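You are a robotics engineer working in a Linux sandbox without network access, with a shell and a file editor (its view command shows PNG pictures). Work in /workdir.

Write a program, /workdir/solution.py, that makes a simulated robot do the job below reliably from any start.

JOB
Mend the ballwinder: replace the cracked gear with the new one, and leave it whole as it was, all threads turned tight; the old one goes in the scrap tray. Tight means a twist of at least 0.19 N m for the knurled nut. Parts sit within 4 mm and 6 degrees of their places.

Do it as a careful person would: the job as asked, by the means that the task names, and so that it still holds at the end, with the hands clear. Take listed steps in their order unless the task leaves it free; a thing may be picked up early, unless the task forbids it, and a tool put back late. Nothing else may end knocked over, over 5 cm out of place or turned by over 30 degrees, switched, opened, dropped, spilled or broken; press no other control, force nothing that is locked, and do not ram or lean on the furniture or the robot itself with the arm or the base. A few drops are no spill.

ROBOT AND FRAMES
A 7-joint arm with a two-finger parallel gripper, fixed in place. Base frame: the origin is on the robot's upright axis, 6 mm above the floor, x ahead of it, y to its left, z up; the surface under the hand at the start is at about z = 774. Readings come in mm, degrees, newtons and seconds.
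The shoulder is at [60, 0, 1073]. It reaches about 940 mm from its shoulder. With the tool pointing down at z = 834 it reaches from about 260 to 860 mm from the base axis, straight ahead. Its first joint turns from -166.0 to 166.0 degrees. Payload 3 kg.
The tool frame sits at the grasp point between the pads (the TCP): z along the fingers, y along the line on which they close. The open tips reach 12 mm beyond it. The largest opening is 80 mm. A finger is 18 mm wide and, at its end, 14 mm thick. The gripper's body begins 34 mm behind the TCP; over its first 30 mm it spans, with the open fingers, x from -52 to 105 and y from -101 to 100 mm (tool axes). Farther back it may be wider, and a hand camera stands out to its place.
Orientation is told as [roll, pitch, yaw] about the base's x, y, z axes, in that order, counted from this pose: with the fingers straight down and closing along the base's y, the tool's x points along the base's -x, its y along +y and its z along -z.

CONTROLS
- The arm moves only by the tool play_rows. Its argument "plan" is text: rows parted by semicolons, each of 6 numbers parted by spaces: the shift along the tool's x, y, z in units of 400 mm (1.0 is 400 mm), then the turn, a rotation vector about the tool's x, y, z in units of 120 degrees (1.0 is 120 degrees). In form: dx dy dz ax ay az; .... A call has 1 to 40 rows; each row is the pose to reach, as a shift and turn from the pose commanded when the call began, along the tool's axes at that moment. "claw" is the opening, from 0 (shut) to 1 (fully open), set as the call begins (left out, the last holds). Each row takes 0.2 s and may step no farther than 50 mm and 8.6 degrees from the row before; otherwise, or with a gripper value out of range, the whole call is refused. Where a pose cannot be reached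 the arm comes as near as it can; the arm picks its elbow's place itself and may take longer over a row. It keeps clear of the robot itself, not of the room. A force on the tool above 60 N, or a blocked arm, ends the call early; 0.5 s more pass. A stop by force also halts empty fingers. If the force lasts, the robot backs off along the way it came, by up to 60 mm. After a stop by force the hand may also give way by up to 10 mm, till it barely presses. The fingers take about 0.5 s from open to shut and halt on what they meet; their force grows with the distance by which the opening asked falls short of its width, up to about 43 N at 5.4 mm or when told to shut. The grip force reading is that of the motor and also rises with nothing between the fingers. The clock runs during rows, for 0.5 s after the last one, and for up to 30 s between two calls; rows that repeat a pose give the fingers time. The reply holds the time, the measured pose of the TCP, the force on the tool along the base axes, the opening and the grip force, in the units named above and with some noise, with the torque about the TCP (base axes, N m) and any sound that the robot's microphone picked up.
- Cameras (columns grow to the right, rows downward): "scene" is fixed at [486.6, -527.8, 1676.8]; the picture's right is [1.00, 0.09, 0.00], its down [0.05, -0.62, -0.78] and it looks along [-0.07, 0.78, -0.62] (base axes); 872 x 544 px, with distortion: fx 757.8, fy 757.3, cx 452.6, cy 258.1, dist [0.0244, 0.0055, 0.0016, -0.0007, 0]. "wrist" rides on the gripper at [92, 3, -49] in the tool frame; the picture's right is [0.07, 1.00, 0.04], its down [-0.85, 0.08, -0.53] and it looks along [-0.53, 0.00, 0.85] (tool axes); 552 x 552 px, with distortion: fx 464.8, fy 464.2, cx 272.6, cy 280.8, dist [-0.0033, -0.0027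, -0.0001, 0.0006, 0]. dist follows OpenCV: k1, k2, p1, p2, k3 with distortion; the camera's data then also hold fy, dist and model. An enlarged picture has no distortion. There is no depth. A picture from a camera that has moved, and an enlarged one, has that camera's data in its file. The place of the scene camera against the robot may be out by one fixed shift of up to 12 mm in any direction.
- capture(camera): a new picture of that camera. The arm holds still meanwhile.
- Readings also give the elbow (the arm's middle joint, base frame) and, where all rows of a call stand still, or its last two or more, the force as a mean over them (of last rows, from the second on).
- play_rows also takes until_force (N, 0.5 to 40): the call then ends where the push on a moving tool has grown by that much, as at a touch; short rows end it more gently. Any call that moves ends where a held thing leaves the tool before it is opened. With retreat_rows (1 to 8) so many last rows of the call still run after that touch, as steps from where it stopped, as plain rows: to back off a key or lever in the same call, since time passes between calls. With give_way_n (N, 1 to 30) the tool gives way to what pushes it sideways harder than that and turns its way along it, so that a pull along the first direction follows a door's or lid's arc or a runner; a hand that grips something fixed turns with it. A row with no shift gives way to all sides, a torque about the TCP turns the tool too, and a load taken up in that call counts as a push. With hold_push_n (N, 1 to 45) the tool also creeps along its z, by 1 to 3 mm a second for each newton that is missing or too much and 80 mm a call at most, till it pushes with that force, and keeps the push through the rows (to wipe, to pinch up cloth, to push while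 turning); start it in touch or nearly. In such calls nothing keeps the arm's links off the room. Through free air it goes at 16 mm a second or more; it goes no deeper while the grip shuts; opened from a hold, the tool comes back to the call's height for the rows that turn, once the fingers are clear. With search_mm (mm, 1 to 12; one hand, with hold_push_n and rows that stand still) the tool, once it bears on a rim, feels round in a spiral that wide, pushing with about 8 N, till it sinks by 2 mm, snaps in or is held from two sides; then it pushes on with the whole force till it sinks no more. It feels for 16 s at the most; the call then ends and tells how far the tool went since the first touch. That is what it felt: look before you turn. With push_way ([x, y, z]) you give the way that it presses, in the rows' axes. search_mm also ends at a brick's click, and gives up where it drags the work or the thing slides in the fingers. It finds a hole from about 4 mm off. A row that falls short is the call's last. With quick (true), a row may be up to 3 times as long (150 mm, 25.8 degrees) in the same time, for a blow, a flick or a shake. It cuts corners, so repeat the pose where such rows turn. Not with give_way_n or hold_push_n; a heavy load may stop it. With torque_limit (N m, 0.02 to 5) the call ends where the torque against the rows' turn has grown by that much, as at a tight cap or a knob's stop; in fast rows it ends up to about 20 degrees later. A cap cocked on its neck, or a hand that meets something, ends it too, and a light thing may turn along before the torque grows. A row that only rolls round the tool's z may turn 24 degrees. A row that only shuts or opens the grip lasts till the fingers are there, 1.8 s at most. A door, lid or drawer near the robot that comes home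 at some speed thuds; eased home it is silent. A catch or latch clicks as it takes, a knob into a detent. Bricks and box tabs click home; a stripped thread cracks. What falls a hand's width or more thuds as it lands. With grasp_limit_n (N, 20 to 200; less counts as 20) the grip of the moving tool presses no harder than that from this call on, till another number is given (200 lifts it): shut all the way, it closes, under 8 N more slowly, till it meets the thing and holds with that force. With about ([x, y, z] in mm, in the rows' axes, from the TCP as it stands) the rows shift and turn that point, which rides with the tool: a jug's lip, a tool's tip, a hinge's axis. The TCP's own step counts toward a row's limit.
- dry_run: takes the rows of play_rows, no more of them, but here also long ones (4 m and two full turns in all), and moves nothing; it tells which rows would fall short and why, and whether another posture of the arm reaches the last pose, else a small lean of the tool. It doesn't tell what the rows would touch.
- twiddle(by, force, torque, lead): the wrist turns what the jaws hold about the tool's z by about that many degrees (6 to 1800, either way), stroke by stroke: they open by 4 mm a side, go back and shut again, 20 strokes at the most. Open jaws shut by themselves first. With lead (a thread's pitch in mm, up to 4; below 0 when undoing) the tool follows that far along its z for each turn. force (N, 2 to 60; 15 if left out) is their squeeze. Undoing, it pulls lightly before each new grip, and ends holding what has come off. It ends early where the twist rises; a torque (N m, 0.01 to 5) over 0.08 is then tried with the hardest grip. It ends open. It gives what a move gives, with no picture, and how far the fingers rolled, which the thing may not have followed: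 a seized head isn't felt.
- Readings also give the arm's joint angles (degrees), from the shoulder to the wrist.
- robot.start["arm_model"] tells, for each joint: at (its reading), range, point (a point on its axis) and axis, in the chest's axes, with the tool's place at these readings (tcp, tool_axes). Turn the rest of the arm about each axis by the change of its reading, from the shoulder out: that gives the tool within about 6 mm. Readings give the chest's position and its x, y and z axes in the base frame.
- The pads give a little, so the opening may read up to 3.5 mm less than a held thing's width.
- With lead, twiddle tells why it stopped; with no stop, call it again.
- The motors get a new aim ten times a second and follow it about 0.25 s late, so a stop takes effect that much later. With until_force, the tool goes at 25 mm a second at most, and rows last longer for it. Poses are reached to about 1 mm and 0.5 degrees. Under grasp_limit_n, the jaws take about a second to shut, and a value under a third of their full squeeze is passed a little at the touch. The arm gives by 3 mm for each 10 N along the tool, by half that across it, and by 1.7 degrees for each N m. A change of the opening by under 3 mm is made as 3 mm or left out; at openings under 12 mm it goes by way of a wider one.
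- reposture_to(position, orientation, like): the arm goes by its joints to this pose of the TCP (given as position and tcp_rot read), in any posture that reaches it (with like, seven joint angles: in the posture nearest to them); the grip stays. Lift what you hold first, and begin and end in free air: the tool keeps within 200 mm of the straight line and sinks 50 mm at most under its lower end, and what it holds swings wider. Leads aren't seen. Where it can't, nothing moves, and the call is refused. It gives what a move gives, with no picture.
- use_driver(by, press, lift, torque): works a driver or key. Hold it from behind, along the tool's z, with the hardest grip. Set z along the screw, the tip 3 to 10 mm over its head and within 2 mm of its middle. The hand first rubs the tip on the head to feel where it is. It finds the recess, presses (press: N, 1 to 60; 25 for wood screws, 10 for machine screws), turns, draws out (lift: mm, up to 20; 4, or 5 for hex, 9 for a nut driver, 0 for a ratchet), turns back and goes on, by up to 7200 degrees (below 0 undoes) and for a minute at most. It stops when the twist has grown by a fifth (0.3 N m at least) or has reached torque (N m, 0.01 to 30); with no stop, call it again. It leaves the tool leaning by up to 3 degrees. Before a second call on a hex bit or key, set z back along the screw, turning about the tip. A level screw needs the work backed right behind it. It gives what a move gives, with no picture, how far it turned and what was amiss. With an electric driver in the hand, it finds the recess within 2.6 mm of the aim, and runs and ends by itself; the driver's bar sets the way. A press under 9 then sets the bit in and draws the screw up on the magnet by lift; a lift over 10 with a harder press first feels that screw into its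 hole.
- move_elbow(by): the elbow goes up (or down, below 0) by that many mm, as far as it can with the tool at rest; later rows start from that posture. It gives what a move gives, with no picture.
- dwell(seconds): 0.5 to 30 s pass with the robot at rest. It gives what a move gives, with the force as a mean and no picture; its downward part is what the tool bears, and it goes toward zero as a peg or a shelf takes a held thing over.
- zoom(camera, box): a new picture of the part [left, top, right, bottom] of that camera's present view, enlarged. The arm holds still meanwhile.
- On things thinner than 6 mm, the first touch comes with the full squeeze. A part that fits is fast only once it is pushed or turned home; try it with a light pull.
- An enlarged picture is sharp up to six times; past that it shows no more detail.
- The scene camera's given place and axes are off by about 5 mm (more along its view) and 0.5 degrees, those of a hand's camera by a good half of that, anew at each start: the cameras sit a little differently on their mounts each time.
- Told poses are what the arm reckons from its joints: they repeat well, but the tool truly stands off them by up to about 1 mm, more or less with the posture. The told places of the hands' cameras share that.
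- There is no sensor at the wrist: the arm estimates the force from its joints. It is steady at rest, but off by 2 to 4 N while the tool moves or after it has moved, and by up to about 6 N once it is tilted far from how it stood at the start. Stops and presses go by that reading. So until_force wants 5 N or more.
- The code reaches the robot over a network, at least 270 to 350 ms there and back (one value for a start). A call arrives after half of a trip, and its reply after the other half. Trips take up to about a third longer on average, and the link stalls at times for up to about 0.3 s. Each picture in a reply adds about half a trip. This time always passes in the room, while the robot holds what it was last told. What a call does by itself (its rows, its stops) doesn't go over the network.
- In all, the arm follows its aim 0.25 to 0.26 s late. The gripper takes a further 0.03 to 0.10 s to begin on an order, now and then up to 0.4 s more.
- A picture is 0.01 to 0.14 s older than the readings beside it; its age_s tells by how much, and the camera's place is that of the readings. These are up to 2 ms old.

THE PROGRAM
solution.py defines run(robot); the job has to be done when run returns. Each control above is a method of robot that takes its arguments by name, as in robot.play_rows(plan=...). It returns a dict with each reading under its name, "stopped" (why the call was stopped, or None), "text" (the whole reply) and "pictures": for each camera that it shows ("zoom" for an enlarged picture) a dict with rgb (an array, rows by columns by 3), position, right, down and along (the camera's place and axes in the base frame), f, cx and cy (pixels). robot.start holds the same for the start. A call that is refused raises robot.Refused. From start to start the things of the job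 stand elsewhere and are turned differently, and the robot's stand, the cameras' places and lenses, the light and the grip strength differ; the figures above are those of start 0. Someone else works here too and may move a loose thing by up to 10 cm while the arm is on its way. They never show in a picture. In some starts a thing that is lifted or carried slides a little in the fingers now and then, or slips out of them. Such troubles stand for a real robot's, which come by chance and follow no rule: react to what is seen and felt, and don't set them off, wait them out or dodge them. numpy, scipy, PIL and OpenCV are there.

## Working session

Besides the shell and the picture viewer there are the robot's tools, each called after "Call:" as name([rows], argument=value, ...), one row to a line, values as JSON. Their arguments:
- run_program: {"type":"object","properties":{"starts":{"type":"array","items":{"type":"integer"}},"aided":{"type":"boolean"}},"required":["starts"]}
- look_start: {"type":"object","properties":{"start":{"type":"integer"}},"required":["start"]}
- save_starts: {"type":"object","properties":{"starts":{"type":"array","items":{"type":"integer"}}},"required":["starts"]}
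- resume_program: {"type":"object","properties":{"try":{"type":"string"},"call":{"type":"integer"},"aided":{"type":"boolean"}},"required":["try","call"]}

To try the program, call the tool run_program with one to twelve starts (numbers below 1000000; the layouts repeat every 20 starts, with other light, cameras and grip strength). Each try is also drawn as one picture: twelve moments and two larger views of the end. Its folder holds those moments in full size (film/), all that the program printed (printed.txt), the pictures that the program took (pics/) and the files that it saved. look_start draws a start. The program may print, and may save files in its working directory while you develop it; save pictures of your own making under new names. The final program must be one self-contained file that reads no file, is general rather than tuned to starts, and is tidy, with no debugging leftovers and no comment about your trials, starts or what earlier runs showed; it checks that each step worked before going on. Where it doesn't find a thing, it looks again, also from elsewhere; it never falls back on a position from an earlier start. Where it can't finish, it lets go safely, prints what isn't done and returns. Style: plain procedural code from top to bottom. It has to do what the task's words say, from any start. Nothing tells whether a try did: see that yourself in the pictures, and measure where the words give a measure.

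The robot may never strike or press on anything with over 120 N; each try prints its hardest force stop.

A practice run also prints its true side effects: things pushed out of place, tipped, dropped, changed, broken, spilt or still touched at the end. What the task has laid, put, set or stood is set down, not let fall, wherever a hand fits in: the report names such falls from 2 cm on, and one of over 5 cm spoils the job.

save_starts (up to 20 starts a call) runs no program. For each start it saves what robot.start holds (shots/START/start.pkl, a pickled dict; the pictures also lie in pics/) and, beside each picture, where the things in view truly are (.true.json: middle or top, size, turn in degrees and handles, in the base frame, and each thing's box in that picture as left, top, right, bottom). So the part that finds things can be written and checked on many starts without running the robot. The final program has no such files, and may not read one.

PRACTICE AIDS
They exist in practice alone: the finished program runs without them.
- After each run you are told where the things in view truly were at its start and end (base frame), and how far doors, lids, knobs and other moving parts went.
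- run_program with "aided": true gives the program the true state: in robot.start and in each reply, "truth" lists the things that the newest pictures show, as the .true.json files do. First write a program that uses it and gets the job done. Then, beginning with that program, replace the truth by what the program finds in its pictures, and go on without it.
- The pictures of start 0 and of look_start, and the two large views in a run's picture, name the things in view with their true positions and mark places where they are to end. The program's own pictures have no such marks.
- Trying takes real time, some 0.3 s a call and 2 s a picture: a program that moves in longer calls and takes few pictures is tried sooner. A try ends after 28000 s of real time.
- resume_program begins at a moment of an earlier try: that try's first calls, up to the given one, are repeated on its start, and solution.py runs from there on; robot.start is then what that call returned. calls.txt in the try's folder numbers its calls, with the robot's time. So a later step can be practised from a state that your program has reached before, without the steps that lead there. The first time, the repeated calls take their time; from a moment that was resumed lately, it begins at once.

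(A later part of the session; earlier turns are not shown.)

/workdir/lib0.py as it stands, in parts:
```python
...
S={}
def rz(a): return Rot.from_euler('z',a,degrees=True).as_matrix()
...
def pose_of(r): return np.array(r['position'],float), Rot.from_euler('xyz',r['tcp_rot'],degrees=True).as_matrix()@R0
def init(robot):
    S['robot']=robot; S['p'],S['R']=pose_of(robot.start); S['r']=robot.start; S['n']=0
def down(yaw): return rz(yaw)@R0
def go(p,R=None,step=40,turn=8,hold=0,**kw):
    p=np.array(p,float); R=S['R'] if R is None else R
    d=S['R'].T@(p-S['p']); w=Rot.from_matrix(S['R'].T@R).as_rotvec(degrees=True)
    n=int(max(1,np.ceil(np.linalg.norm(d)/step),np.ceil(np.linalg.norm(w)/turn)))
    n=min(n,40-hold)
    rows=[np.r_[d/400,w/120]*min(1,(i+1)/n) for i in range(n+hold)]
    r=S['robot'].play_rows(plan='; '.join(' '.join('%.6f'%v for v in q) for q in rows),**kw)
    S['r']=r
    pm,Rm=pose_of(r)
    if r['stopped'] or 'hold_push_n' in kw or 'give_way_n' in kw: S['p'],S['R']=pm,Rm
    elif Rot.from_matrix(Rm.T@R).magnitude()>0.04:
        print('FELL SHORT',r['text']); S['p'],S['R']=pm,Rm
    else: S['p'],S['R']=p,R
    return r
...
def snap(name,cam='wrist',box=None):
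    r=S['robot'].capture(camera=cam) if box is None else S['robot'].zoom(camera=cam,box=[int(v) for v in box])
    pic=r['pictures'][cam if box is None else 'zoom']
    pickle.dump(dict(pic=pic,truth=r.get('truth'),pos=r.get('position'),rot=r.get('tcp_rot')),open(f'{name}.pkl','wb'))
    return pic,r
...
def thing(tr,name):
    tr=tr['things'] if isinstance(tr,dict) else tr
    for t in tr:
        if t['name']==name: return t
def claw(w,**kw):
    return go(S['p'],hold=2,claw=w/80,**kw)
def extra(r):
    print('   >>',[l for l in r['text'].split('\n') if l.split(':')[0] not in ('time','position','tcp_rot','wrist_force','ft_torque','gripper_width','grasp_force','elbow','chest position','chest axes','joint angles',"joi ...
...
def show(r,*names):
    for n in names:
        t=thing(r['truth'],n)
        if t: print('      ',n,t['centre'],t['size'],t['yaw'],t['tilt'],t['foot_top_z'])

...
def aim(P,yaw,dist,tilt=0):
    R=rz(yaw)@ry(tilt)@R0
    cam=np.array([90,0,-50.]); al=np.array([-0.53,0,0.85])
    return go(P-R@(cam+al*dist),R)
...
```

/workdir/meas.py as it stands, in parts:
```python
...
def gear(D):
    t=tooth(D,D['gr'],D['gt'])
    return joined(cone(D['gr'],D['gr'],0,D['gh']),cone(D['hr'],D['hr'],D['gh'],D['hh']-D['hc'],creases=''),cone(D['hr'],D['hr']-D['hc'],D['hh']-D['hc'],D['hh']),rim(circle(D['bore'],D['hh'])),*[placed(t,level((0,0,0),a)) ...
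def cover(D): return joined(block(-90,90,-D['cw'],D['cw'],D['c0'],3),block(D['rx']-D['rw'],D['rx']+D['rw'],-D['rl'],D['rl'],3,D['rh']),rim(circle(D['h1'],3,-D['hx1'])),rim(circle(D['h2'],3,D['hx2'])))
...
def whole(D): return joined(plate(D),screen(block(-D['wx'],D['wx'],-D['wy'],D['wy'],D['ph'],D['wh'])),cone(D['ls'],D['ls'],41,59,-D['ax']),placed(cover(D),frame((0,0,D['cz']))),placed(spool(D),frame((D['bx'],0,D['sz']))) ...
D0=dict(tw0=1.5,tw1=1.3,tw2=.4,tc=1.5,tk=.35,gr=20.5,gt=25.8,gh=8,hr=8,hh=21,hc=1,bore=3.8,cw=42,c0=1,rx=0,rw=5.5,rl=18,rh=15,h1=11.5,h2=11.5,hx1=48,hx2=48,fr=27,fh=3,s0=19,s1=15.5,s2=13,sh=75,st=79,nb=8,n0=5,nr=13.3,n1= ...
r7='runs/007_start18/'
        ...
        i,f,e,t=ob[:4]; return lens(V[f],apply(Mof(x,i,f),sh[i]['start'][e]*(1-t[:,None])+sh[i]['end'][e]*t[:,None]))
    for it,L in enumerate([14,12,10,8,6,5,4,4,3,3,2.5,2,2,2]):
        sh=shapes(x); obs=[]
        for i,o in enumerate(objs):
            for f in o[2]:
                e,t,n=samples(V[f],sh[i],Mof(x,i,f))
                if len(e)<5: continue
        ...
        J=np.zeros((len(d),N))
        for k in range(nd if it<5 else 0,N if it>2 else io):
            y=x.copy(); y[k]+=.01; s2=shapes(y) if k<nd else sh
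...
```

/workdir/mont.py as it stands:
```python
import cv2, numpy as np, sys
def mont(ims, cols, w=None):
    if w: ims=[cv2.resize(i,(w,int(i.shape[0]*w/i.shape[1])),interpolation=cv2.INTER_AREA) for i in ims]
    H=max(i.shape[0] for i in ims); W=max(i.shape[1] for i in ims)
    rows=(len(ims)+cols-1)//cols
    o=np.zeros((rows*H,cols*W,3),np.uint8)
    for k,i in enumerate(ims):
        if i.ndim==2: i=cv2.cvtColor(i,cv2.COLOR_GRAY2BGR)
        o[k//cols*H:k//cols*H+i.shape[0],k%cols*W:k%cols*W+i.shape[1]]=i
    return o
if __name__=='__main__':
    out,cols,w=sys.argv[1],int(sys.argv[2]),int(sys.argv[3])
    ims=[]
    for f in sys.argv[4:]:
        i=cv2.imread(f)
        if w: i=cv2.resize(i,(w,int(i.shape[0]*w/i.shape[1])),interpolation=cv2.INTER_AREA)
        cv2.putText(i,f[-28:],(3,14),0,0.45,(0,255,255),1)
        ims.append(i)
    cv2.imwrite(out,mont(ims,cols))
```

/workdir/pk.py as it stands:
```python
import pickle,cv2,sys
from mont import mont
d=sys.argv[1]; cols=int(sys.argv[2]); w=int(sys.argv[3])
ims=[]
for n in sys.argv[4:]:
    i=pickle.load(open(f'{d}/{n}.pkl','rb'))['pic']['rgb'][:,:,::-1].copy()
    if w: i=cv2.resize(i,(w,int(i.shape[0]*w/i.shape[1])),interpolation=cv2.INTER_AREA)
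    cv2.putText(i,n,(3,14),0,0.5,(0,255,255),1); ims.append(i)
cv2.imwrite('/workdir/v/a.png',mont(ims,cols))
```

View /workdir/v/a.png

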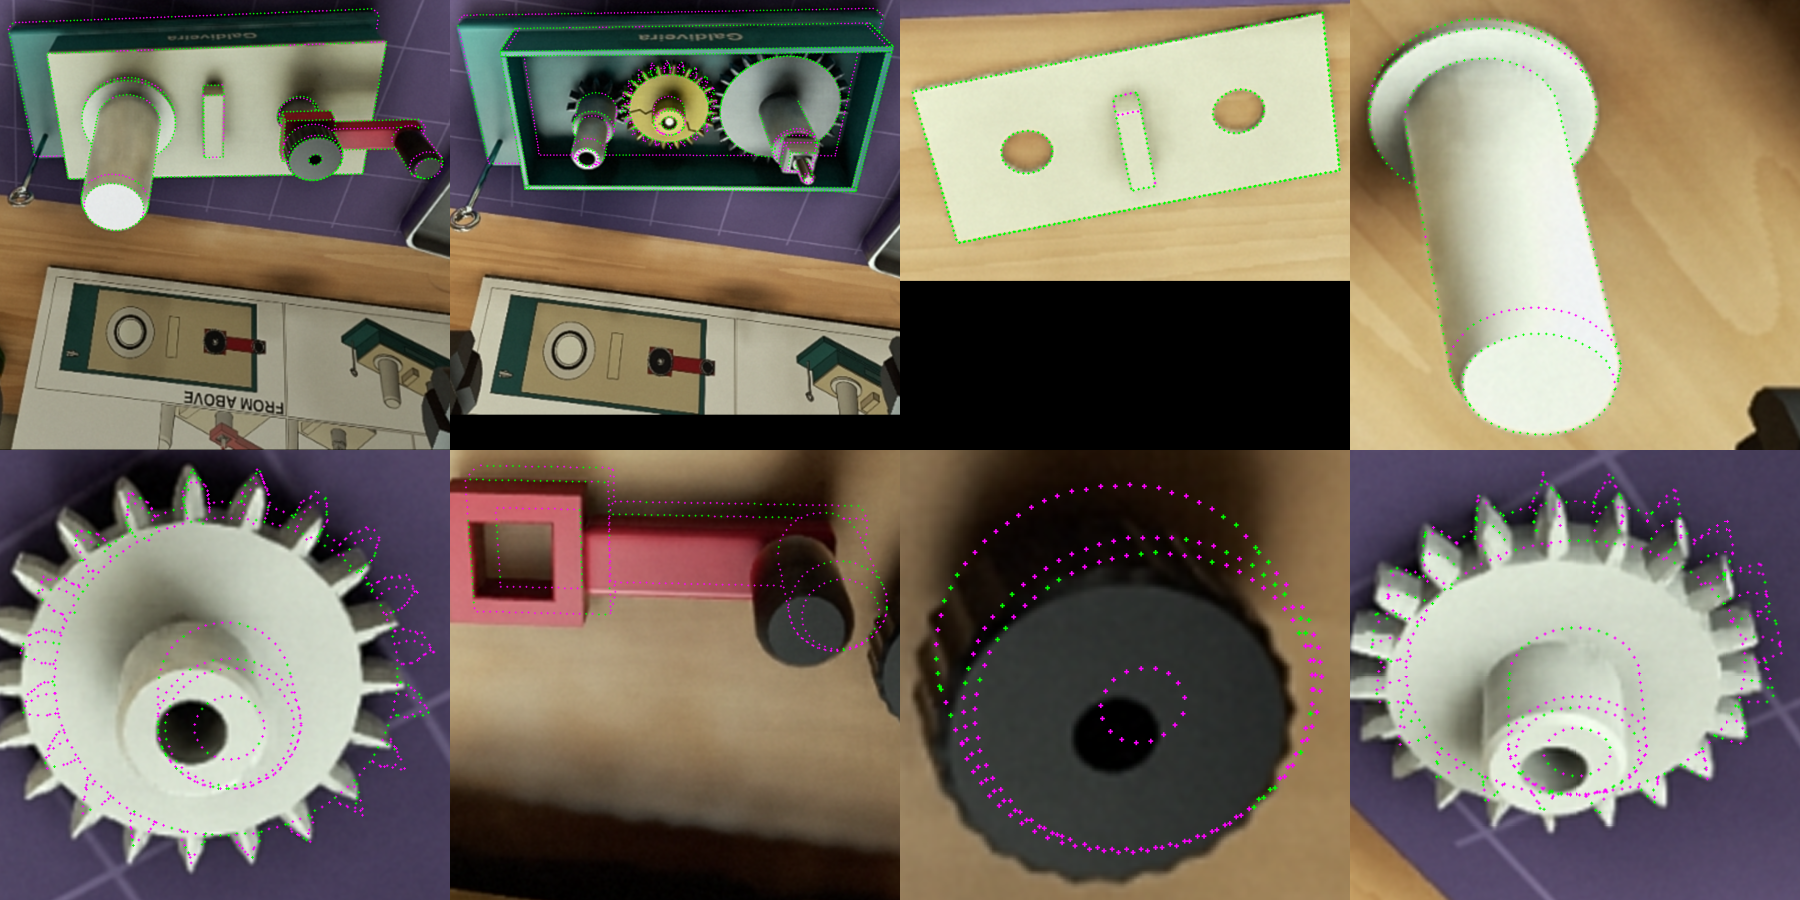

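```bash
cd /workdir; python3 - <<'E'
s=open('meas.py').read()
s=s.replace("enumerate([14,12,10,8,6,5,4,4,3,3,2.5,2,2,2])","enumerate([20,20,16,14,12,10,8,6,6,5,5,4,4,3,3,2.5,2,2,2,2],-6)")
s=s.replace("            for f in o[2]:\n","            for f in (o[2] if it>0 or i in (0,2,3) else []):\n")
s=s.replace("N if it>2 else io","N if it>2 else iv")
open('meas.py','w').write(s)
E
python3 meas.py
```

```text
med 0.2549140304327011 he [ 4.48 -2.17 -0.85 -0.11  0.25 -0.02  0.24  0.  ]
{'tw0': 1.33, 'tw1': 2.15, 'tw2': 0.97, 'tc': 1.9, 'tk': 0.35, 'gr': 21.03, 'gt': 26.08, 'gh': 7.49, 'hr': 8.63, 'hh': 20.88, 'hc': 0.92, 'bore': 4.0, 'cw': 42.1, 'c0': 0.55, 'rx': 0.02, 'rw': 5.38, 'rl': 17.96, 'rh': 14.69, 'h1': 11.53, 'h2': 11.5, 'hx1': 48.18, 'hx2': 48.21, 'fr': 26.86, 'fh': 3.72, 's0': 18.21, 's1': 15.42, 's2': 13.48, 'sh': 74.51, 'st': 78.5, 'nb': 8.12, 'n0': 6.9, 'nr': 13.65, 'n1': 15.84, 'n2': 17.33, 'nr2': 12.53, 'nh': 3.13, 'kw': 12.46, 'kq': 7.41, 'kh': 9.53, 'al': 57.35, 'aw': 6.47, 'a0': 1.09, 'a1': 8.79, 'kr': 7.5, 'kr2': 5.71, 'k1': 32.7, 'k2': 35.48, 'kx': 49.88, 'p0': -95.44, 'p1': 118.8, 'pw': 45.89, 'ph': 13.5, 'wx': 89.98, 'wy': 42.08, 'wt': 2.7, 'wh': 38.12, 'ax': 48.14, 'bx': 48.25, 'lr': 30.61, 'lz': 22.97, 'ls': 10.56, 'lh': 59.34, 'q0': 7.0, 'q1': 5.54, 'qz': 64.64, 'qt': 68.91, 'pr': 2.77, 'pr2': 2.04, 'pt': 80.71, 'mr': 10.58, 'mh': 41.21, 'ms': 7.7, 'ms2': 5.99, 'm1': 63.28, 'm2': 66.14, 'mb': 4.04, 'gx': 9.7, 'gz': 15.13, 'gph': 3.18, 'cz': 38.51, 'sz': 42.63, 'kz': 59.84, 'nz': 69.31}
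[[ 0.93 -0.33  0.16 -0.   -0.01  0.14]
 [ 0.91  0.06  0.36 -0.   -0.01 -0.29]
 [ 0.82  0.06  0.01 -0.   -0.   -0.05]
 [ 0.6  -0.31 -0.25  0.    0.    0.02]
 [-0.04 -0.68 -0.15  0.   -0.   -0.39]
 [ 0.96  0.6  -0.08  0.    0.   -0.07]
 [ 0.65  0.88  0.13  0.    0.    0.06]]
[0.17473847 0.15177866 0.14399465 0.02584899 0.03009511 0.02798207]
```

View /workdir/v/a.png

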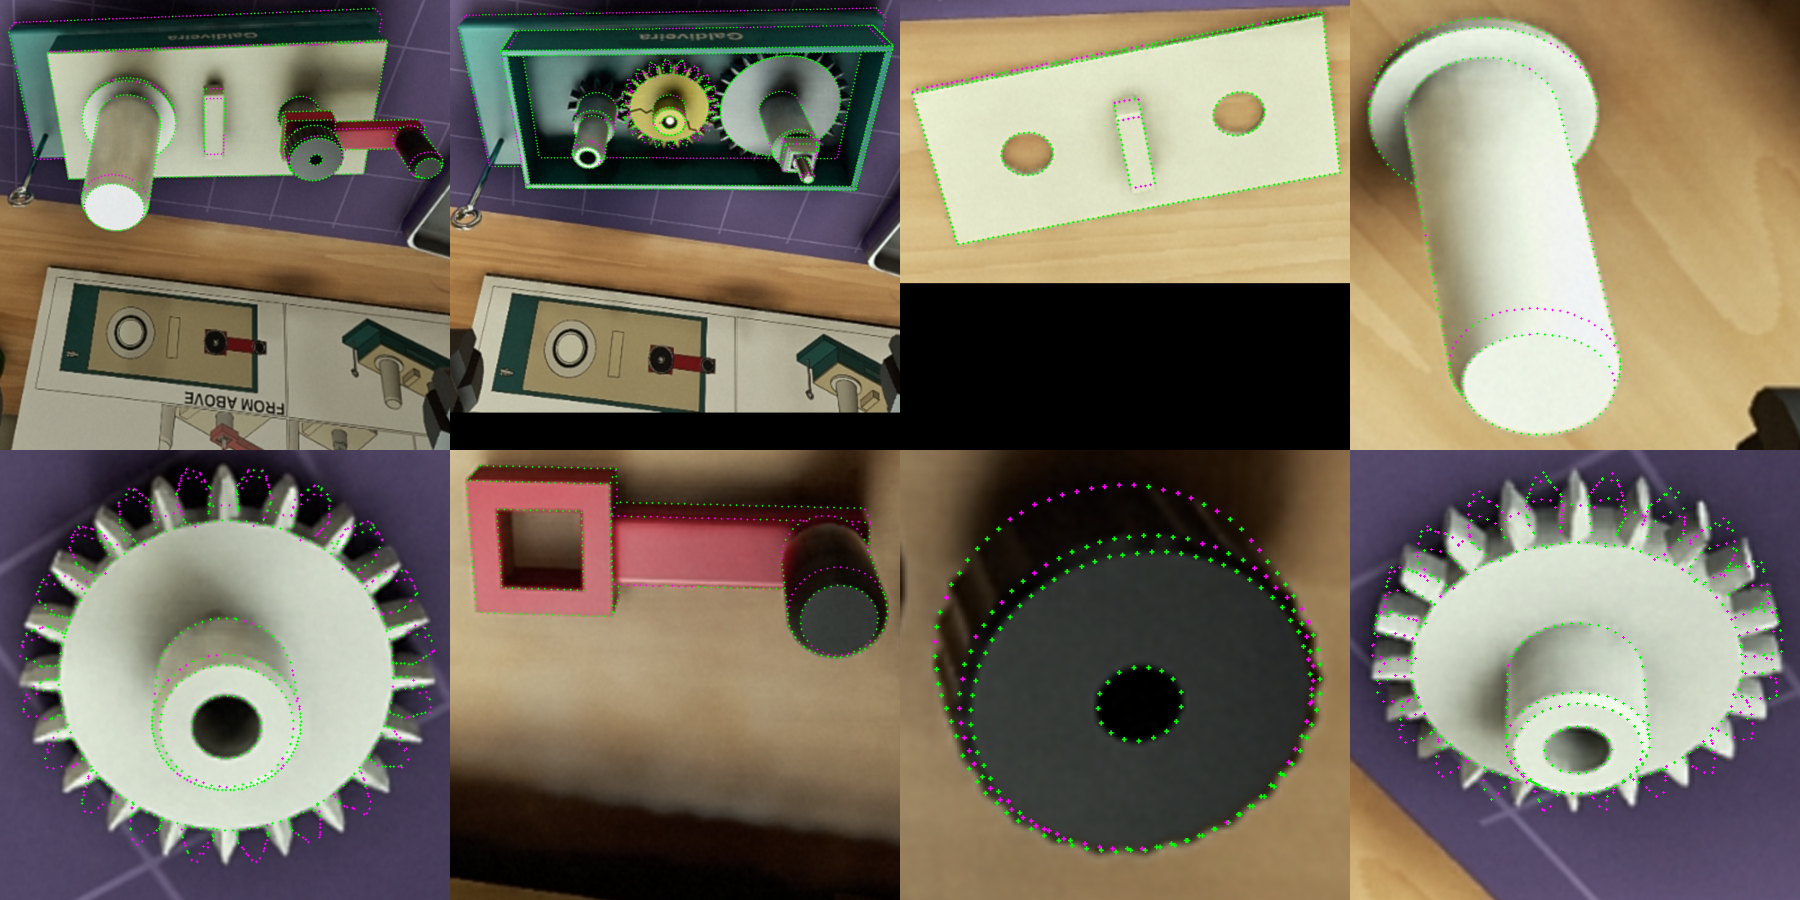

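```bash
cd /workdir; sed -i 's/for a in range(0,360,18)/for a in range(9,360,18)/; s/rl=18,/rl=20,/; s/gr=20.5,/gr=21,/; s/hr=8,/hr=8.6,/; s/ph=10,wx/ph=12,wx/' meas.py; python3 meas.py; python3 -c "
import cv2; a=cv2.imread('v/a.png'); import numpy as np; cv2.imwrite('v/a.png',np.hstack([a[450:,:450],a[450:,1350:]]))"
```

```text
med 0.24156971275806427 he [ 4.51 -2.21 -0.82 -0.12  0.24 -0.01  0.23  0.  ]
{'tw0': 1.86, 'tw1': 1.58, 'tw2': 0.62, 'tc': 1.89, 'tk': 0.36, 'gr': 21.02, 'gt': 26.02, 'gh': 7.58, 'hr': 8.63, 'hh': 20.98, 'hc': 0.91, 'bore': 4.0, 'cw': 42.09, 'c0': 0.53, 'rx': 0.01, 'rw': 5.4, 'rl': 20.25, 'rh': 14.74, 'h1': 11.53, 'h2': 11.49, 'hx1': 48.17, 'hx2': 48.21, 'fr': 26.86, 'fh': 3.72, 's0': 18.21, 's1': 15.42, 's2': 13.48, 'sh': 74.51, 'st': 78.49, 'nb': 8.16, 'n0': 6.91, 'nr': 13.66, 'n1': 15.82, 'n2': 17.32, 'nr2': 12.53, 'nh': 3.14, 'kw': 12.46, 'kq': 7.41, 'kh': 9.53, 'al': 57.36, 'aw': 6.47, 'a0': 1.09, 'a1': 8.78, 'kr': 7.49, 'kr2': 5.71, 'k1': 32.71, 'k2': 35.49, 'kx': 49.88, 'p0': -95.44, 'p1': 118.75, 'pw': 45.84, 'ph': 13.62, 'wx': 89.99, 'wy': 42.1, 'wt': 2.73, 'wh': 38.15, 'ax': 48.13, 'bx': 48.26, 'lr': 30.61, 'lz': 22.99, 'ls': 10.57, 'lh': 59.34, 'q0': 6.96, 'q1': 5.55, 'qz': 65.47, 'qt': 68.93, 'pr': 2.75, 'pr2': 2.06, 'pt': 80.73, 'mr': 10.59, 'mh': 41.23, 'ms': 7.71, 'ms2': 5.98, 'm1': 63.26, 'm2': 66.15, 'mb': 4.04, 'gx': 9.69, 'gz': 15.08, 'gph': 3.23, 'cz': 38.53, 'sz': 42.63, 'kz': 59.84, 'nz': 69.32}
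[[ 0.93 -0.32  0.15 -0.   -0.01  0.13]
 [ 0.92  0.06  0.34 -0.   -0.01 -0.3 ]
 [ 0.82  0.07  0.01 -0.   -0.   -0.06]
 [ 0.59 -0.32 -0.24  0.    0.    0.01]
 [-0.02 -0.62 -0.17  0.   -0.   -0.39]
 [ 0.95  0.6  -0.08  0.    0.   -0.08]
 [ 0.64  0.86  0.12  0.    0.   -0.11]]
[0.17271251 0.14754472 0.14716762 0.02532125 0.02910525 0.02875464]
```

View /workdir/v/a.png

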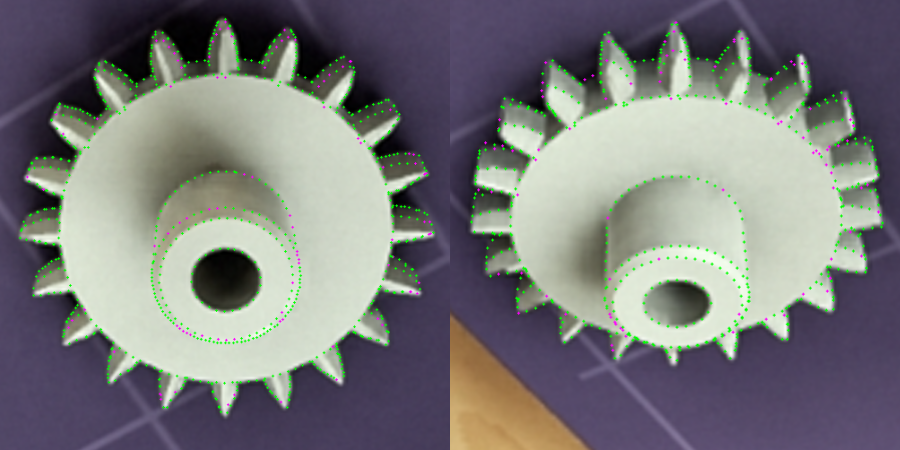

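```bash
cd /workdir; sed -i "s/print('FELL SHORT',r\['text'\])/print('FELL SHORT')/" lib0.py; cat >> lib0.py <<'E'
def exact(p,R=None,v=False):
    p=np.array(p,float); R=S['R'] if R is None else R
    r=go(p,R); out=[]
    for i in range(3):
        pm,Rm=pose_of(r); w=Rot.from_matrix(R@Rm.T).as_rotvec()
        out.append(str((p-pm).round(1))+str(np.degrees(w).round(1)))
        if i==2 or (np.linalg.norm(p-pm)<0.3 and np.linalg.norm(w)<0.005): break
        r=go(S['p']+p-pm,Rot.from_rotvec(w).as_matrix()@S['R'])
    if v: print('exact',*out)
def rise(d,**kw): return go(S['p']+d*Z,**kw)
def brief(tag,r=None):
    r=r or S['r']
    print(tag,r['position'],r['tcp_rot'][2],'F',r['wrist_force'],'Tz',r['ft_torque'][2],'w',r['gripper_width'],(r['stopped'] or '')[:50],[l for l in r['text'].split('\n') if 'sound' in l or 'heard' in l] or '')
E
cat lib0.py > solution.py; cat >> solution.py <<'E'
def pick(p,a,w,hi=950):
    go([p[0],p[1],S['p'][2]],down(a),claw=w/80); exact(p+25*Z,v=True); rise(-25,until_force=8); claw(0); brief('grip'); rise(40,until_force=6); brief('up'); rise(hi-S['p'][2])
def place(p,a,w,name,h=30,hi=950):
    go([p[0],p[1],S['p'][2]],down(a)); exact(p+h*Z); snap('held_'+name); r=rise(-h-5,step=2,until_force=10); brief('down'); extra(r); _,r=snap('seat_'+name); show(r,name); claw(w); rise(hi-S['p'][2]); _,r=snap('after_'+name); show(r,name)
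def run(robot):
    init(robot)
    yaw=-79.3; s=1.018; o=np.array([565.9,-73.65,797.0]); ex=rz(yaw)[:,0]
    W=lambda x,z: o+s*(x*ex+z*Z)
    pick(W(9.7,36.1),yaw+20,32); place(np.array([627,117,800+21.4]),-30,30,'cracked gear')
    aim(W(9,30),11,200,15); snap('empty')
    a=yaw+20+((140.6-(yaw+3.2))%18)
    pick(np.array([510,-292.6,796.6+21.4]),a,32); place(W(9.7,36.1),yaw+20,30,'new gear')
    pick(np.array([390.8,-109.9,771.7+17]),10.94,30); place(W(0,38.5)+17*Z,yaw+90,30,'gear cover',h=50)
    pick(np.array([389.6,-289.3,771.6+66]),11,60,hi=980); place(W(48.2,42.6)+66*Z,11,60,'winding spool',hi=970)
    pick(np.array([395.15,70.6,771.6+13.5]),97.9-180,40); place(W(-48.2,59.5)+13.5*Z,yaw-4,40,'crank')
    pick(np.array([399.6,151.9,771.7+19]),11,40)
    go([*W(-48.2,0)[:2],950],down(yaw+20)); exact(W(-48.2,69.3)+(19+16)*Z); snap('held_nut')
E
```

```text
(no output)
```

Call:
resume_program(try="006_start18", call=282, aided=true)

```text
start 18: the program ran to its end; ended at 684 s after 104 calls; force stops 0; side effects: ww nut is still touched; picture: runs/008_start18/film.png
truly, at the start (base frame, mm): ballwinder base middle [572.0, -105.0, 838.0], turned -79.0 degrees; large gear middle [561.0, -45.0, 839.0], turned -79.0 degrees; new gear middle [510.0, -293.0, 807.0], turned 141.0 degrees; gear cover middle [570.0, -93.0, 843.0], turned -79.0 degrees; winding spool middle [580.0, -141.0, 879.0], turned -79.0 degrees; crank middle [556.0, -23.0, 875.0], turned 101.0 degrees; knurled nut middle [561.0, -45.0, 875.0], turned -79.0 degrees; scrap top [627.0, 117.0, 800.0], turned 171.0 degrees; purple project board middle [576.0, -124.0, 784.0], turned -89.0 degrees; scrap tray middle [627.0, 117.0, 806.0], turned 171.0 degrees
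truly, at the end (base frame, mm): ballwinder base middle [568.0, -85.0, 838.0], turned -79.0 degrees; large gear middle [556.0, -25.0, 839.0], turned -80.0 degrees; gear cover middle [565.0, -73.0, 843.0], turned -79.0 degrees; winding spool middle [575.0, -122.0, 879.0], turned -79.0 degrees; crank middle [552.0, 0.0, 873.0], turned 100.0 degrees; knurled nut middle [556.0, -26.0, 891.0], turned 7.0 degrees; cracked gear middle [627.0, 117.0, 811.0], turned -49.0 degrees; scrap top [627.0, 117.0, 800.0], turned 171.0 degrees; purple project board middle [576.0, -124.0, 784.0], turned -89.0 degrees; scrap tray middle [627.0, 117.0, 806.0], turned 171.0 degrees; ballwinder leaflet middle [868.0, 17.0, 904.0], turned -89.0 degrees; iron heat dial middle [721.0, 303.0, 851.0], turned to 0.0 degrees (shut 0.0, open 270.0); iron middle [706.0, 302.0, 847.0], turned 1.0 degrees; starch bottle middle [909.0, -263.0, 884.0], turned -140.0 degrees; starch bottle trigger middle [932.0, -243.0, 952.0], turned to -0.0 degrees (shut 0.0, open 20.0)
truly, parts that move: starch bottle trigger turns from 0 (shut) to 20 (open) degrees: -0 at the start, -0 to -0 on the way, -0 at the end; iron heat dial turns from 0 (shut) to 270 (open) degrees: 0 at the start, 0 to 0 on the way, 0 at the end
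2 -0.2 -0.4] [-0.7  0.2 -0.9][0.1 0.2 0.1] [ 0.3 -0.7  0.7][-0.3 -0.3 -0. ]
grip [509.3, -292.4, 817.5] -58.6 F [0.3, -0.7, 0.3] Tz -0.08 w 15.6  
up [509.6, -292.6, 857.3] -58.7 F [-0.5, -0.7, -0.8] Tz -0.05 w 15.6  
down [567.4, -82.6, 832.6] -59.6 F [-0.4, -0.4, -0.3] Tz -0.08 w 15.6 stopped in row 18: the force on the tool changed b 
   >> ['stops so far: 1, the hardest at 75 N']
       new gear [567.0, -83.0, 823.0] [52.0, 52.0, 21.0] 141.0 0 [812.0, 834.0]
       new gear [567.0, -83.0, 823.0] [52.0, 52.0, 21.0] 141.0 0 [812.0, 834.0]
exact [-0.2  1.3  0.3][-0.   0.1 -0.2] [ 0.  -0.3  0.4][-0.   0.2 -0.1] [-0.1 -0.3  0.4][-0.   0.2 -0.2]
grip [390.5, -110.1, 789.0] 11.1 F [0.5, 0.7, 0.5] Tz -0.07 w 10.7  
up [390.5, -109.7, 829.0] 11.1 F [-0.1, 0.5, -2.8] Tz -0.18 w 10.7  
down [566.1, -73.8, 852.8] 10.5 F [-0.4, -0.7, 0.7] Tz 0.01 w 10.7 stopped in row 28: the force on the tool changed b 
   >> ['stops so far: 1, the hardest at 75 N']
       gear cover [565.0, -73.0, 843.0] [183.0, 86.0, 16.0] -79.0 0 [835.0, 851.0]
       gear cover [565.0, -73.0, 843.0] [183.0, 86.0, 16.0] -79.0 0 [835.0, 851.0]
exact [ 0.  -0.5  0.3][ 0.2 -0.3  0.3] [ 0.9  0.3 -0.4][-0.2  0.2 -0.2] [-0.6  0.3 -0.4][ 0.2 -0.3 -0.2]
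grip [390.2, -289.1, 838.0] 11.2 F [0.2, -0.5, -0.2] Tz -0.05 w 31.6  
up [389.9, -289.2, 878.1] 11.2 F [-1.1, 0.1, -1.4] Tz -0.28 w 31.6  
down [575.9, -122.3, 905.5] 11.1 F [-0.7, -0.7, 1.5] Tz -0.13 w 31.6 stopped in row 18: the force on the tool changed b 
   >> ['stops so far: 1, the hardest at 75 N']
       winding spool [575.0, -122.0, 879.0] [55.0, 55.0, 80.0] -79.0 0 [839.0, 919.0]
       winding spool [575.0, -122.0, 879.0] [55.0, 55.0, 80.0] -79.0 0 [839.0, 919.0]
exact [-0.1 -0.9  0.3][0.2 0.1 0.1] [-0.2 -0.4  0.1][-0.3 -0.2  0.1] [-0.2  1.  -0.7][0.1 0.1 0.1]
grip [395.4, 69.9, 786.0] -82.2 F [-0.7, 0.5, 0.8] Tz -0.07 w 24.3  
up [395.0, 69.7, 825.6] -82.2 F [-0.5, 0.7, -0.3] Tz -0.05 w 24.3  
down [556.8, -24.8, 871.3] -83.4 F [-0.8, 0.5, 0.6] Tz -0.17 w 24.3 stopped in row 18: the force on the tool changed b 
   >> ['stops so far: 1, the hardest at 75 N']
       crank [554.0, -2.0, 875.0] [71.0, 25.0, 36.0] 97.0 0 [857.0, 893.0]
       crank [552.0, 0.0, 873.0] [71.0, 25.0, 36.0] 100.0 8 [850.0, 896.0]
exact [ 0.6  0.9 -1.2][-0.2 -0.2 -0.2] [0.1 0.5 0. ][-0.3 -0.3 -0.1] [ 0.1 -1.  -0.4][ 0.1  0.1 -0.1]
grip [399.6, 152.6, 791.2] 10.6 F [-1.8, -0.4, 0.8] Tz -0.06 w 24.5  
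up [399.1, 152.4, 830.8] 10.6 F [-0.9, 0.2, -1.3] Tz -0.12 w 24.5
```

```bash
cd /workdir; tail -1 runs/008_start18/calls.txt; python3 pk.py runs/008_start18 3 400 empty "held_new gear" "seat_new gear" held_crank after_crank held_nut
cat lib0.py > solution.py; cat >> solution.py <<'E'
def run(robot):
    init(robot)
    yaw=-79.3
    p=np.array([556.9,-25.3,S['p'][2]]); go(p,down(yaw-10)); brief('top')
    r=rise(-16,step=1,until_force=7); brief('touch'); show(r,'knurled nut','crank')
    p[2]=r['position'][2]
    for k in range(45):
        r=go(p-1.7*Z,down(yaw-10)) if k==0 else r
        if k==0:
            r=go(p-1.7*Z,down(yaw+50),turn=15); brief('back')
        r=go(p-(1.7 if k<3 else 0.17)*Z,down(yaw-20),turn=8,torque_limit=0.3); brief(f't{k}')
        if k%8==0 or k<4 or r['stopped']: show(r,'knurled nut','crank')
        if r['stopped']: print(r['text']); break
        p[2]=r['position'][2] if k<3 else p[2]-70/360
        if k<3: go(p+1.5*Z,hold=2); brief('pull'); go(p)
        claw(34); go(p,down(yaw+50),turn=20); claw(0)
    _,r=snap('end'); show(r,'knurled nut','crank','ballwinder base')
E
```

```text
386 683.8 s capture
```

View /workdir/v/a.png

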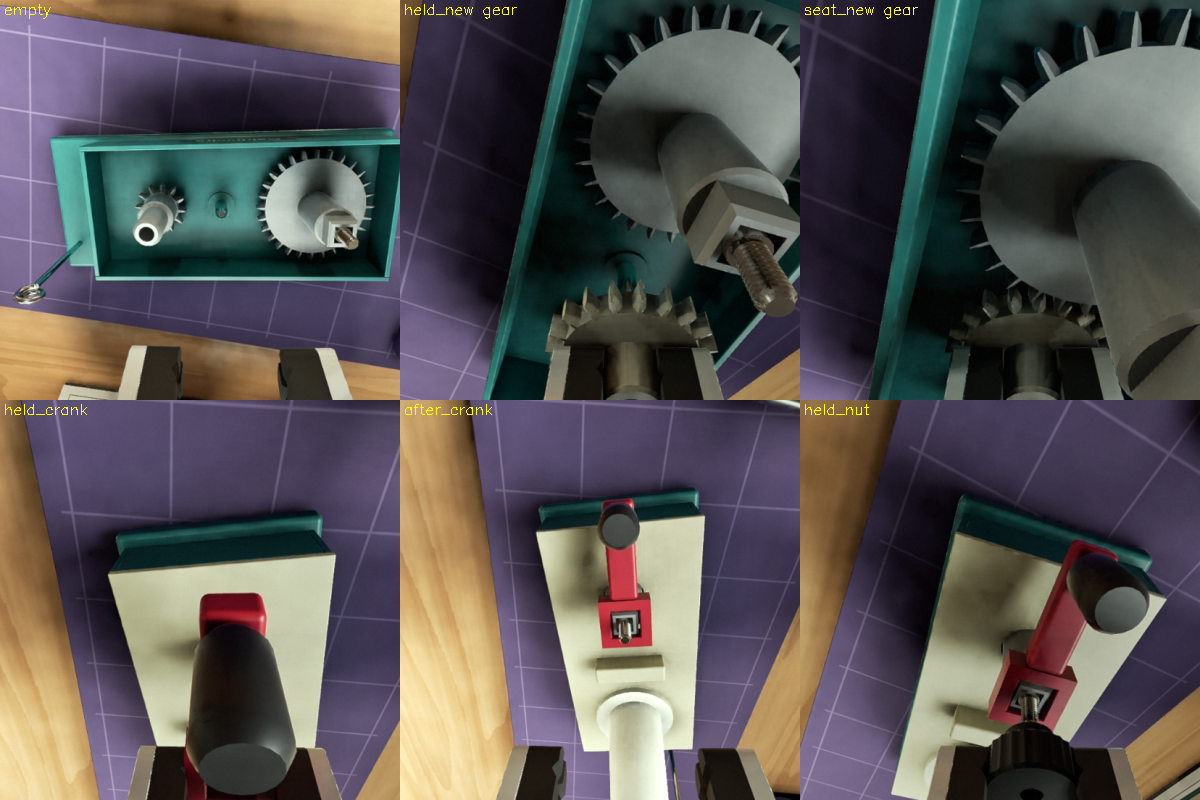

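Call:
resume_program(try="008_start18", call=386, aided=true)

```text
start 18: the program ran to its end; ended at 695 s after 6 calls; force stops 0; side effects: ww nut is still touched; picture: runs/009_start18/film.png
truly, at the start (base frame, mm): ballwinder base middle [572.0, -105.0, 838.0], turned -79.0 degrees; large gear middle [561.0, -45.0, 839.0], turned -79.0 degrees; new gear middle [510.0, -293.0, 807.0], turned 141.0 degrees; gear cover middle [570.0, -93.0, 843.0], turned -79.0 degrees; winding spool middle [580.0, -141.0, 879.0], turned -79.0 degrees; crank middle [556.0, -23.0, 875.0], turned 101.0 degrees; knurled nut middle [561.0, -45.0, 875.0], turned -79.0 degrees; scrap top [627.0, 117.0, 800.0], turned 171.0 degrees; purple project board middle [576.0, -124.0, 784.0], turned -89.0 degrees; scrap tray middle [627.0, 117.0, 806.0], turned 171.0 degrees
truly, at the end (base frame, mm): ballwinder base middle [579.0, -82.0, 838.0], turned -69.0 degrees; large gear middle [557.0, -24.0, 839.0], turned -70.0 degrees; gear cover middle [575.0, -70.0, 843.0], turned -69.0 degrees; crank middle [549.0, -1.0, 873.0], turned 110.0 degrees; knurled nut middle [557.0, -25.0, 882.0], turned -51.0 degrees; cracked gear middle [627.0, 117.0, 811.0], turned -49.0 degrees; scrap top [627.0, 117.0, 800.0], turned 171.0 degrees; purple project board middle [576.0, -124.0, 784.0], turned -89.0 degrees; scrap tray middle [627.0, 117.0, 806.0], turned 171.0 degrees; ballwinder leaflet middle [868.0, 17.0, 904.0], turned -89.0 degrees; iron heat dial middle [721.0, 303.0, 851.0], turned to 0.0 degrees (shut 0.0, open 270.0); iron middle [706.0, 302.0, 847.0], turned 1.0 degrees; starch bottle middle [909.0, -263.0, 884.0], turned -140.0 degrees; starch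 bottle trigger middle [932.0, -243.0, 952.0], turned to -0.0 degrees (shut 0.0, open 20.0)
truly, parts that move: starch bottle trigger turns from 0 (shut) to 20 (open) degrees: -0 at the start, -0 to -0 on the way, -0 at the end; iron heat dial turns from 0 (shut) to 270 (open) degrees: 0 at the start, 0 to 0 on the way, 0 at the end
top [557.2, -24.5, 902.4] -89.4 F [-0.7, -0.2, -1.0] Tz -0.14 w 24.5  
touch [556.6, -25.0, 892.7] -89.3 F [-0.8, 0.1, -0.3] Tz -0.03 w 24.5 stopped in row 13: the force on the tool changed b 
       knurled nut [556.0, -25.0, 882.0] [27.0, 27.0, 18.0] -22.0 0 [873.0, 891.0]
       crank [552.0, 0.0, 873.0] [71.0, 25.0, 36.0] 100.0 8 [850.0, 896.0]
back [558.5, -25.3, 892.0] -30.1 F [2.0, -0.9, 1.8] Tz -0.64 w 24.7  
t0 [558.2, -25.4, 891.9] -71.7 F [-0.1, -1.0, -1.2] Tz 0.12 w 24.5 stopped in row 6: the torque grew by the amount as 
       knurled nut [557.0, -25.0, 882.0] [27.0, 27.0, 18.0] -51.0 0 [873.0, 891.0]
       crank [549.0, -1.0, 873.0] [71.0, 25.0, 36.0] 110.0 8 [850.0, 896.0]
time: 694.6
position: [558.2, -25.4, 891.9]
tcp_rot: [0.5, 0.0, -71.7]
wrist_force: [-0.1, -1.0, -1.2]
ft_torque: [0.08, -0.3, 0.12]
gripper_width: 24.5
grasp_force: 48.0
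joint angles: [-27.0, 9.4, 23.6, 137.9, -6.6, 33.2, 73.4]
elbow: [187.0, -28.1, 1372.2]
joints allow a turn about the tool's z of: [50.0, -320.0]
chest position: [0.2, -0.0, 1073.2]
chest axes: [[1.0, 0.0, 0.0], [0.0, 1.0, 0.0], [0.0, 0.0, 1.0]]
stops so far: 1, the hardest at 75 N
stopped in row 6: the torque grew by the amount asked; the commanded pose is now the measured one
       knurled nut [557.0, -25.0, 882.0] [27.0, 27.0, 18.0] -51.0 0 [873.0, 891.0]
       crank [549.0, -1.0, 873.0] [71.0, 25.0, 36.0] 110.0 8 [850.0, 896.0]
       ballwinder base [579.0, -82.0, 838.0] [219.0, 93.0, 82.0] -69.0 0 [797.0, 879.0]
```

```bash
cd /workdir; python3 - <<'E'
s=open('solution.py').read()
s=s.replace("go(p,down(yaw-10)); brief('top')","go(p,down(yaw+50)); brief('top')")
s=s.replace("""        r=go(p-1.7*Z,down(yaw-10)) if k==0 else r
        if k==0:
            r=go(p-1.7*Z,down(yaw+50),turn=15); brief('back')
""","")
s=s.replace("print(r['text']); break","break").replace("brief(f't{k}')","print(k,r['position'][2],r['wrist_force'][2],r['ft_torque'][2],r['tcp_rot'][2],r['stopped'])")
s=s.replace("turn=20); claw(0)","turn=20); r=claw(0); print('g',r['wrist_force'][2],r['ft_torque'][2],end=' | ')")
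open('solution.py','w').write(s)
E
```

```text
(no output)
```

Call:
resume_program(try="008_start18", call=386, aided=true)

```text
start 18: the program ran to its end; ended at 712 s after 16 calls; force stops 0; side effects: ww nut is still touched; picture: runs/010_start18/film.png
truly, at the start (base frame, mm): ballwinder base middle [572.0, -105.0, 838.0], turned -79.0 degrees; large gear middle [561.0, -45.0, 839.0], turned -79.0 degrees; new gear middle [510.0, -293.0, 807.0], turned 141.0 degrees; gear cover middle [570.0, -93.0, 843.0], turned -79.0 degrees; winding spool middle [580.0, -141.0, 879.0], turned -79.0 degrees; crank middle [556.0, -23.0, 875.0], turned 101.0 degrees; knurled nut middle [561.0, -45.0, 875.0], turned -79.0 degrees; scrap top [627.0, 117.0, 800.0], turned 171.0 degrees; purple project board middle [576.0, -124.0, 784.0], turned -89.0 degrees; scrap tray middle [627.0, 117.0, 806.0], turned 171.0 degrees
truly, at the end (base frame, mm): ballwinder base middle [568.0, -85.0, 838.0], turned -79.0 degrees; large gear middle [556.0, -24.0, 839.0], turned -80.0 degrees; gear cover middle [565.0, -73.0, 843.0], turned -80.0 degrees; winding spool middle [575.0, -121.0, 879.0], turned -79.0 degrees; crank middle [552.0, 0.0, 873.0], turned 100.0 degrees; knurled nut middle [556.0, -24.0, 882.0], turned -129.0 degrees; cracked gear middle [627.0, 117.0, 811.0], turned -49.0 degrees; scrap top [627.0, 117.0, 800.0], turned 171.0 degrees; purple project board middle [576.0, -124.0, 784.0], turned -89.0 degrees; scrap tray middle [627.0, 117.0, 806.0], turned 171.0 degrees; ballwinder leaflet middle [868.0, 17.0, 904.0], turned -89.0 degrees; iron heat dial middle [721.0, 303.0, 851.0], turned to 0.0 degrees (shut 0.0, open 270.0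); iron middle [706.0, 302.0, 847.0], turned 1.0 degrees; starch bottle middle [909.0, -263.0, 884.0], turned -140.0 degrees; starch bottle trigger middle [932.0, -243.0, 952.0], turned to -0.0 degrees (shut 0.0, open 20.0)
truly, parts that move: iron heat dial turns from 0 (shut) to 270 (open) degrees: 0 at the start, 0 to 0 on the way, 0 at the end; starch bottle trigger turns from 0 (shut) to 20 (open) degrees: -0 at the start, -0 to -0 on the way, -0 at the end
top [556.6, -24.8, 902.7] -29.1 F [-0.6, -0.1, -0.4] Tz -0.15 w 24.5  
touch [556.6, -25.1, 892.8] -29.2 F [-0.1, 0.1, -0.4] Tz -0.04 w 24.5 stopped in row 14: the force on the tool changed b 
       knurled nut [556.0, -25.0, 882.0] [27.0, 27.0, 18.0] 38.0 0 [873.0, 891.0]
       crank [552.0, 0.0, 873.0] [71.0, 25.0, 36.0] 100.0 8 [850.0, 896.0]
0 892.7 5.4 -0.24 -99.8 None
       knurled nut [556.0, -25.0, 882.0] [27.0, 27.0, 18.0] -33.0 0 [873.0, 891.0]
       crank [552.0, 0.0, 873.0] [71.0, 25.0, 36.0] 100.0 8 [850.0, 896.0]
pull [556.6, -25.0, 892.7] -99.6 F [-0.2, -0.8, -2.4] Tz -0.27 w 24.5  
g -0.4 -0.14 | 1 892.5 5.0 0.08 -99.5 None
       knurled nut [556.0, -25.0, 882.0] [27.0, 27.0, 18.0] -103.0 0 [873.0, 890.0]
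       crank [552.0, 0.0, 873.0] [71.0, 25.0, 36.0] 100.0 8 [850.0, 896.0]
pull [556.8, -25.6, 892.5] -99.3 F [0.1, -0.9, -2.9] Tz 0.06 w 26.2  
g 0.4 -0.23 | 2 892.8 -0.7 0.09 -56.1 stopped in row 4: the torque grew by the amount asked; the commanded pose is now the measured one
       knurled nut [556.0, -24.0, 882.0] [27.0, 27.0, 18.0] -129.0 0 [873.0, 890.0]
       crank [552.0, 0.0, 873.0] [71.0, 25.0, 36.0] 100.0 8 [850.0, 896.0]
       knurled nut [556.0, -24.0, 882.0] [27.0, 27.0, 18.0] -129.0 0 [873.0, 890.0]
       crank [552.0, 0.0, 873.0] [71.0, 25.0, 36.0] 100.0 8 [850.0, 896.0]
       ballwinder base [568.0, -85.0, 838.0] [219.0, 93.0, 82.0] -79.0 0 [797.0, 879.0]
```

```bash
cd /workdir; cat lib0.py > solution.py; cat >> solution.py <<'E'
def run(robot):
    init(robot)
    yaw=-79.3
    p=np.array([556.8,-25.0,892.3]); claw(35)
    for rep in range(2):
        go(p,down(yaw+50),turn=20)
        print([go(p,down(yaw+50-a))['ft_torque'][2] for a in range(0,60,3)])
    print([go(p,down(yaw-7-a*.5))['ft_torque'][2] for a in range(0,12)])
    print([robot.dwell(seconds=0.5)['ft_torque'][2] for a in range(8)]); print([robot.dwell(seconds=3)['ft_torque'][2] for a in range(6)])
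    for k in range(40):
        go(p,down(yaw+50),turn=20); r0=claw(0)
        p[2]-=70/360
        r=go(p,down(yaw-20),turn=8,torque_limit=0.55); r1=claw(35)
        t=thing(r['truth'],'knurled nut'); b=thing(r['truth'],'ballwinder base')
        print(k,r['position'][2],r['wrist_force'][2],r['gripper_width'],r0['ft_torque'][2],r['ft_torque'][2],r1['ft_torque'][2],r['tcp_rot'][2],t['yaw'],t['foot_top_z'][0],b['yaw'],bool(r['stopped']))
        if abs(b['yaw']-yaw)>3 or abs(r['ft_torque'][2]-r1['ft_torque'][2])>0.2: extra(r); break
    _,r=snap('end'); show(r,'knurled nut','crank','ballwinder base')
E
tail -1 runs/010_start18/calls.txt
```

```text
402 712.2 s capture
```

Call:
resume_program(try="010_start18", call=402, aided=true)

```text
start 18: the program ran to its end; ended at 1049 s after 202 calls; force stops 0; side effects: the hand isn't clear of ww nut; picture: runs/011_start18/film.png
truly, at the start (base frame, mm): ballwinder base middle [572.0, -105.0, 838.0], turned -79.0 degrees; large gear middle [561.0, -45.0, 839.0], turned -79.0 degrees; new gear middle [510.0, -293.0, 807.0], turned 141.0 degrees; gear cover middle [570.0, -93.0, 843.0], turned -79.0 degrees; winding spool middle [580.0, -141.0, 879.0], turned -79.0 degrees; crank middle [556.0, -23.0, 875.0], turned 101.0 degrees; knurled nut middle [561.0, -45.0, 875.0], turned -79.0 degrees; scrap top [627.0, 117.0, 800.0], turned 171.0 degrees; purple project board middle [576.0, -124.0, 784.0], turned -89.0 degrees; scrap tray middle [627.0, 117.0, 806.0], turned 171.0 degrees
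truly, at the end (base frame, mm): ballwinder base middle [567.0, -84.0, 838.0], turned -79.0 degrees; large gear middle [556.0, -24.0, 839.0], turned -80.0 degrees; gear cover middle [565.0, -72.0, 843.0], turned -80.0 degrees; winding spool middle [574.0, -120.0, 879.0], turned -79.0 degrees; crank middle [552.0, -2.0, 875.0], turned 99.0 degrees; knurled nut middle [556.0, -24.0, 875.0], turned 76.0 degrees; cracked gear middle [627.0, 117.0, 811.0], turned -49.0 degrees; scrap top [627.0, 117.0, 800.0], turned 171.0 degrees; purple project board middle [576.0, -124.0, 784.0], turned -89.0 degrees; scrap tray middle [627.0, 117.0, 806.0], turned 171.0 degrees; ballwinder leaflet middle [868.0, 17.0, 904.0], turned -89.0 degrees; iron heat dial middle [721.0, 303.0, 851.0], turned to 0.0 degrees (shut 0.0, open 270.0); iron middle [706.0, 302.0, 847.0], turned 1.0 degrees; starch bottle middle [909.0, -263.0, 884.0], turned -140.0 degrees; starch bottle trigger middle [932.0, -243.0, 952.0], turned to -0.0 degrees (shut 0.0, open 20.0)
truly, parts that move: iron heat dial turns from 0 (shut) to 270 (open) degrees: 0 at the start, 0 to 0 on the way, 0 at the end; starch bottle trigger turns from 0 (shut) to 20 (open) degrees: -0 at the start, -0 to -0 on the way, -0 at the end
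-0.04, -0.05]
[-0.05, -0.04, -0.04, -0.04, -0.04, -0.03]
0 891.9 -0.1 25.8 -0.04 -0.23 -0.2 -99.4 160.0 873.0 -79.0 False
1 891.5 -0.4 25.8 -0.03 0.09 0.1 -99.2 91.0 872.0 -79.0 False
2 891.6 0.9 25.2 -0.05 -0.12 -0.1 -99.1 20.0 872.0 -79.0 False
3 891.7 0.4 26.2 -0.15 -0.18 -0.15 -99.3 -50.0 872.0 -79.0 False
4 891.0 -0.4 24.5 0.01 -0.07 -0.06 -99.2 -121.0 872.0 -79.0 False
5 891.0 -0.7 26.2 -0.14 -0.17 -0.16 -99.1 170.0 872.0 -79.0 False
6 891.0 -1.2 24.5 -0.09 -0.2 -0.19 -99.0 101.0 871.0 -79.0 False
7 890.8 0.2 26.2 -0.08 -0.14 -0.15 -99.3 31.0 871.0 -79.0 False
8 890.6 0.3 25.2 -0.14 -0.12 -0.13 -99.3 -38.0 871.0 -79.0 False
9 890.6 -0.9 25.8 -0.16 -0.07 -0.05 -99.4 -109.0 871.0 -79.0 False
10 890.3 0.0 25.8 -0.2 -0.18 -0.21 -99.1 -178.0 871.0 -79.0 False
11 890.3 3.0 25.2 -0.07 -0.01 -0.07 -99.6 111.0 870.0 -79.0 False
12 889.6 0.3 26.2 -0.11 -0.14 -0.12 -99.3 41.0 870.0 -79.0 False
13 889.7 0.4 24.5 0.06 -0.01 0.04 -99.5 -30.0 870.0 -79.0 False
14 889.3 0.6 26.2 -0.03 -0.14 -0.12 -99.2 -100.0 870.0 -79.0 False
15 889.4 1.1 24.7 -0.01 -0.01 -0.03 -99.6 -170.0 870.0 -79.0 False
16 889.2 1.3 26.0 -0.02 0.02 -0.08 -99.4 120.0 870.0 -79.0 False
17 889.0 0.3 25.3 -0.14 -0.15 -0.04 -99.4 50.0 869.0 -79.0 False
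18 888.3 0.2 25.7 -0.08 -0.02 -0.09 -99.5 -21.0 869.0 -79.0 False
19 888.4 -0.1 25.8 -0.06 -0.08 -0.06 -99.2 -91.0 869.0 -79.0 False
20 888.4 0.7 24.7 0.02 -0.1 -0.04 -99.7 -164.0 869.0 -79.0 False
21 887.8 0.7 26.2 0.0 -0.15 -0.13 -99.6 125.0 869.0 -79.0 False
22 887.5 1.0 24.7 0.11 0.01 -0.04 -99.6 56.0 868.0 -79.0 False
23 887.0 -1.2 26.2 -0.03 0.06 0.05 -99.2 -14.0 868.0 -79.0 False
24 887.0 0.8 25.2 -0.16 -0.14 -0.14 -99.2 -83.0 868.0 -79.0 False
25 886.7 -1.1 25.8 -0.12 -0.11 -0.09 -99.3 -153.0 868.0 -79.0 False
26 887.1 0.3 25.7 0.02 0.03 0.04 -99.6 136.0 868.0 -79.0 False
27 886.9 0.5 25.2 -0.12 -0.07 -0.08 -99.6 65.0 867.0 -79.0 False
28 886.6 -0.1 26.2 -0.09 -0.05 -0.01 -99.3 -5.0 867.0 -79.0 False
29 886.2 0.2 24.5 -0.11 -0.18 -0.08 -99.5 -76.0 867.0 -79.0 False
30 885.8 0.6 26.2 0.09 -0.04 -0.03 -99.3 -146.0 867.0 -79.0 False
31 885.4 -0.5 24.7 0.0 -0.07 -0.03 -99.2 146.0 867.0 -79.0 False
32 885.6 2.5 26.2 -0.05 0.32 0.03 -98.7 76.0 867.0 -79.0 False
   >> ['stops so far: 1, the hardest at 75 N']
       knurled nut [556.0, -24.0, 875.0] [27.0, 27.0, 18.0] 76.0 0 [867.0, 884.0]
       crank [552.0, -2.0, 875.0] [71.0, 25.0, 36.0] 99.0 0 [857.0, 893.0]
       ballwinder base [567.0, -84.0, 838.0] [219.0, 93.0, 82.0] -79.0 0 [797.0, 879.0]
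```

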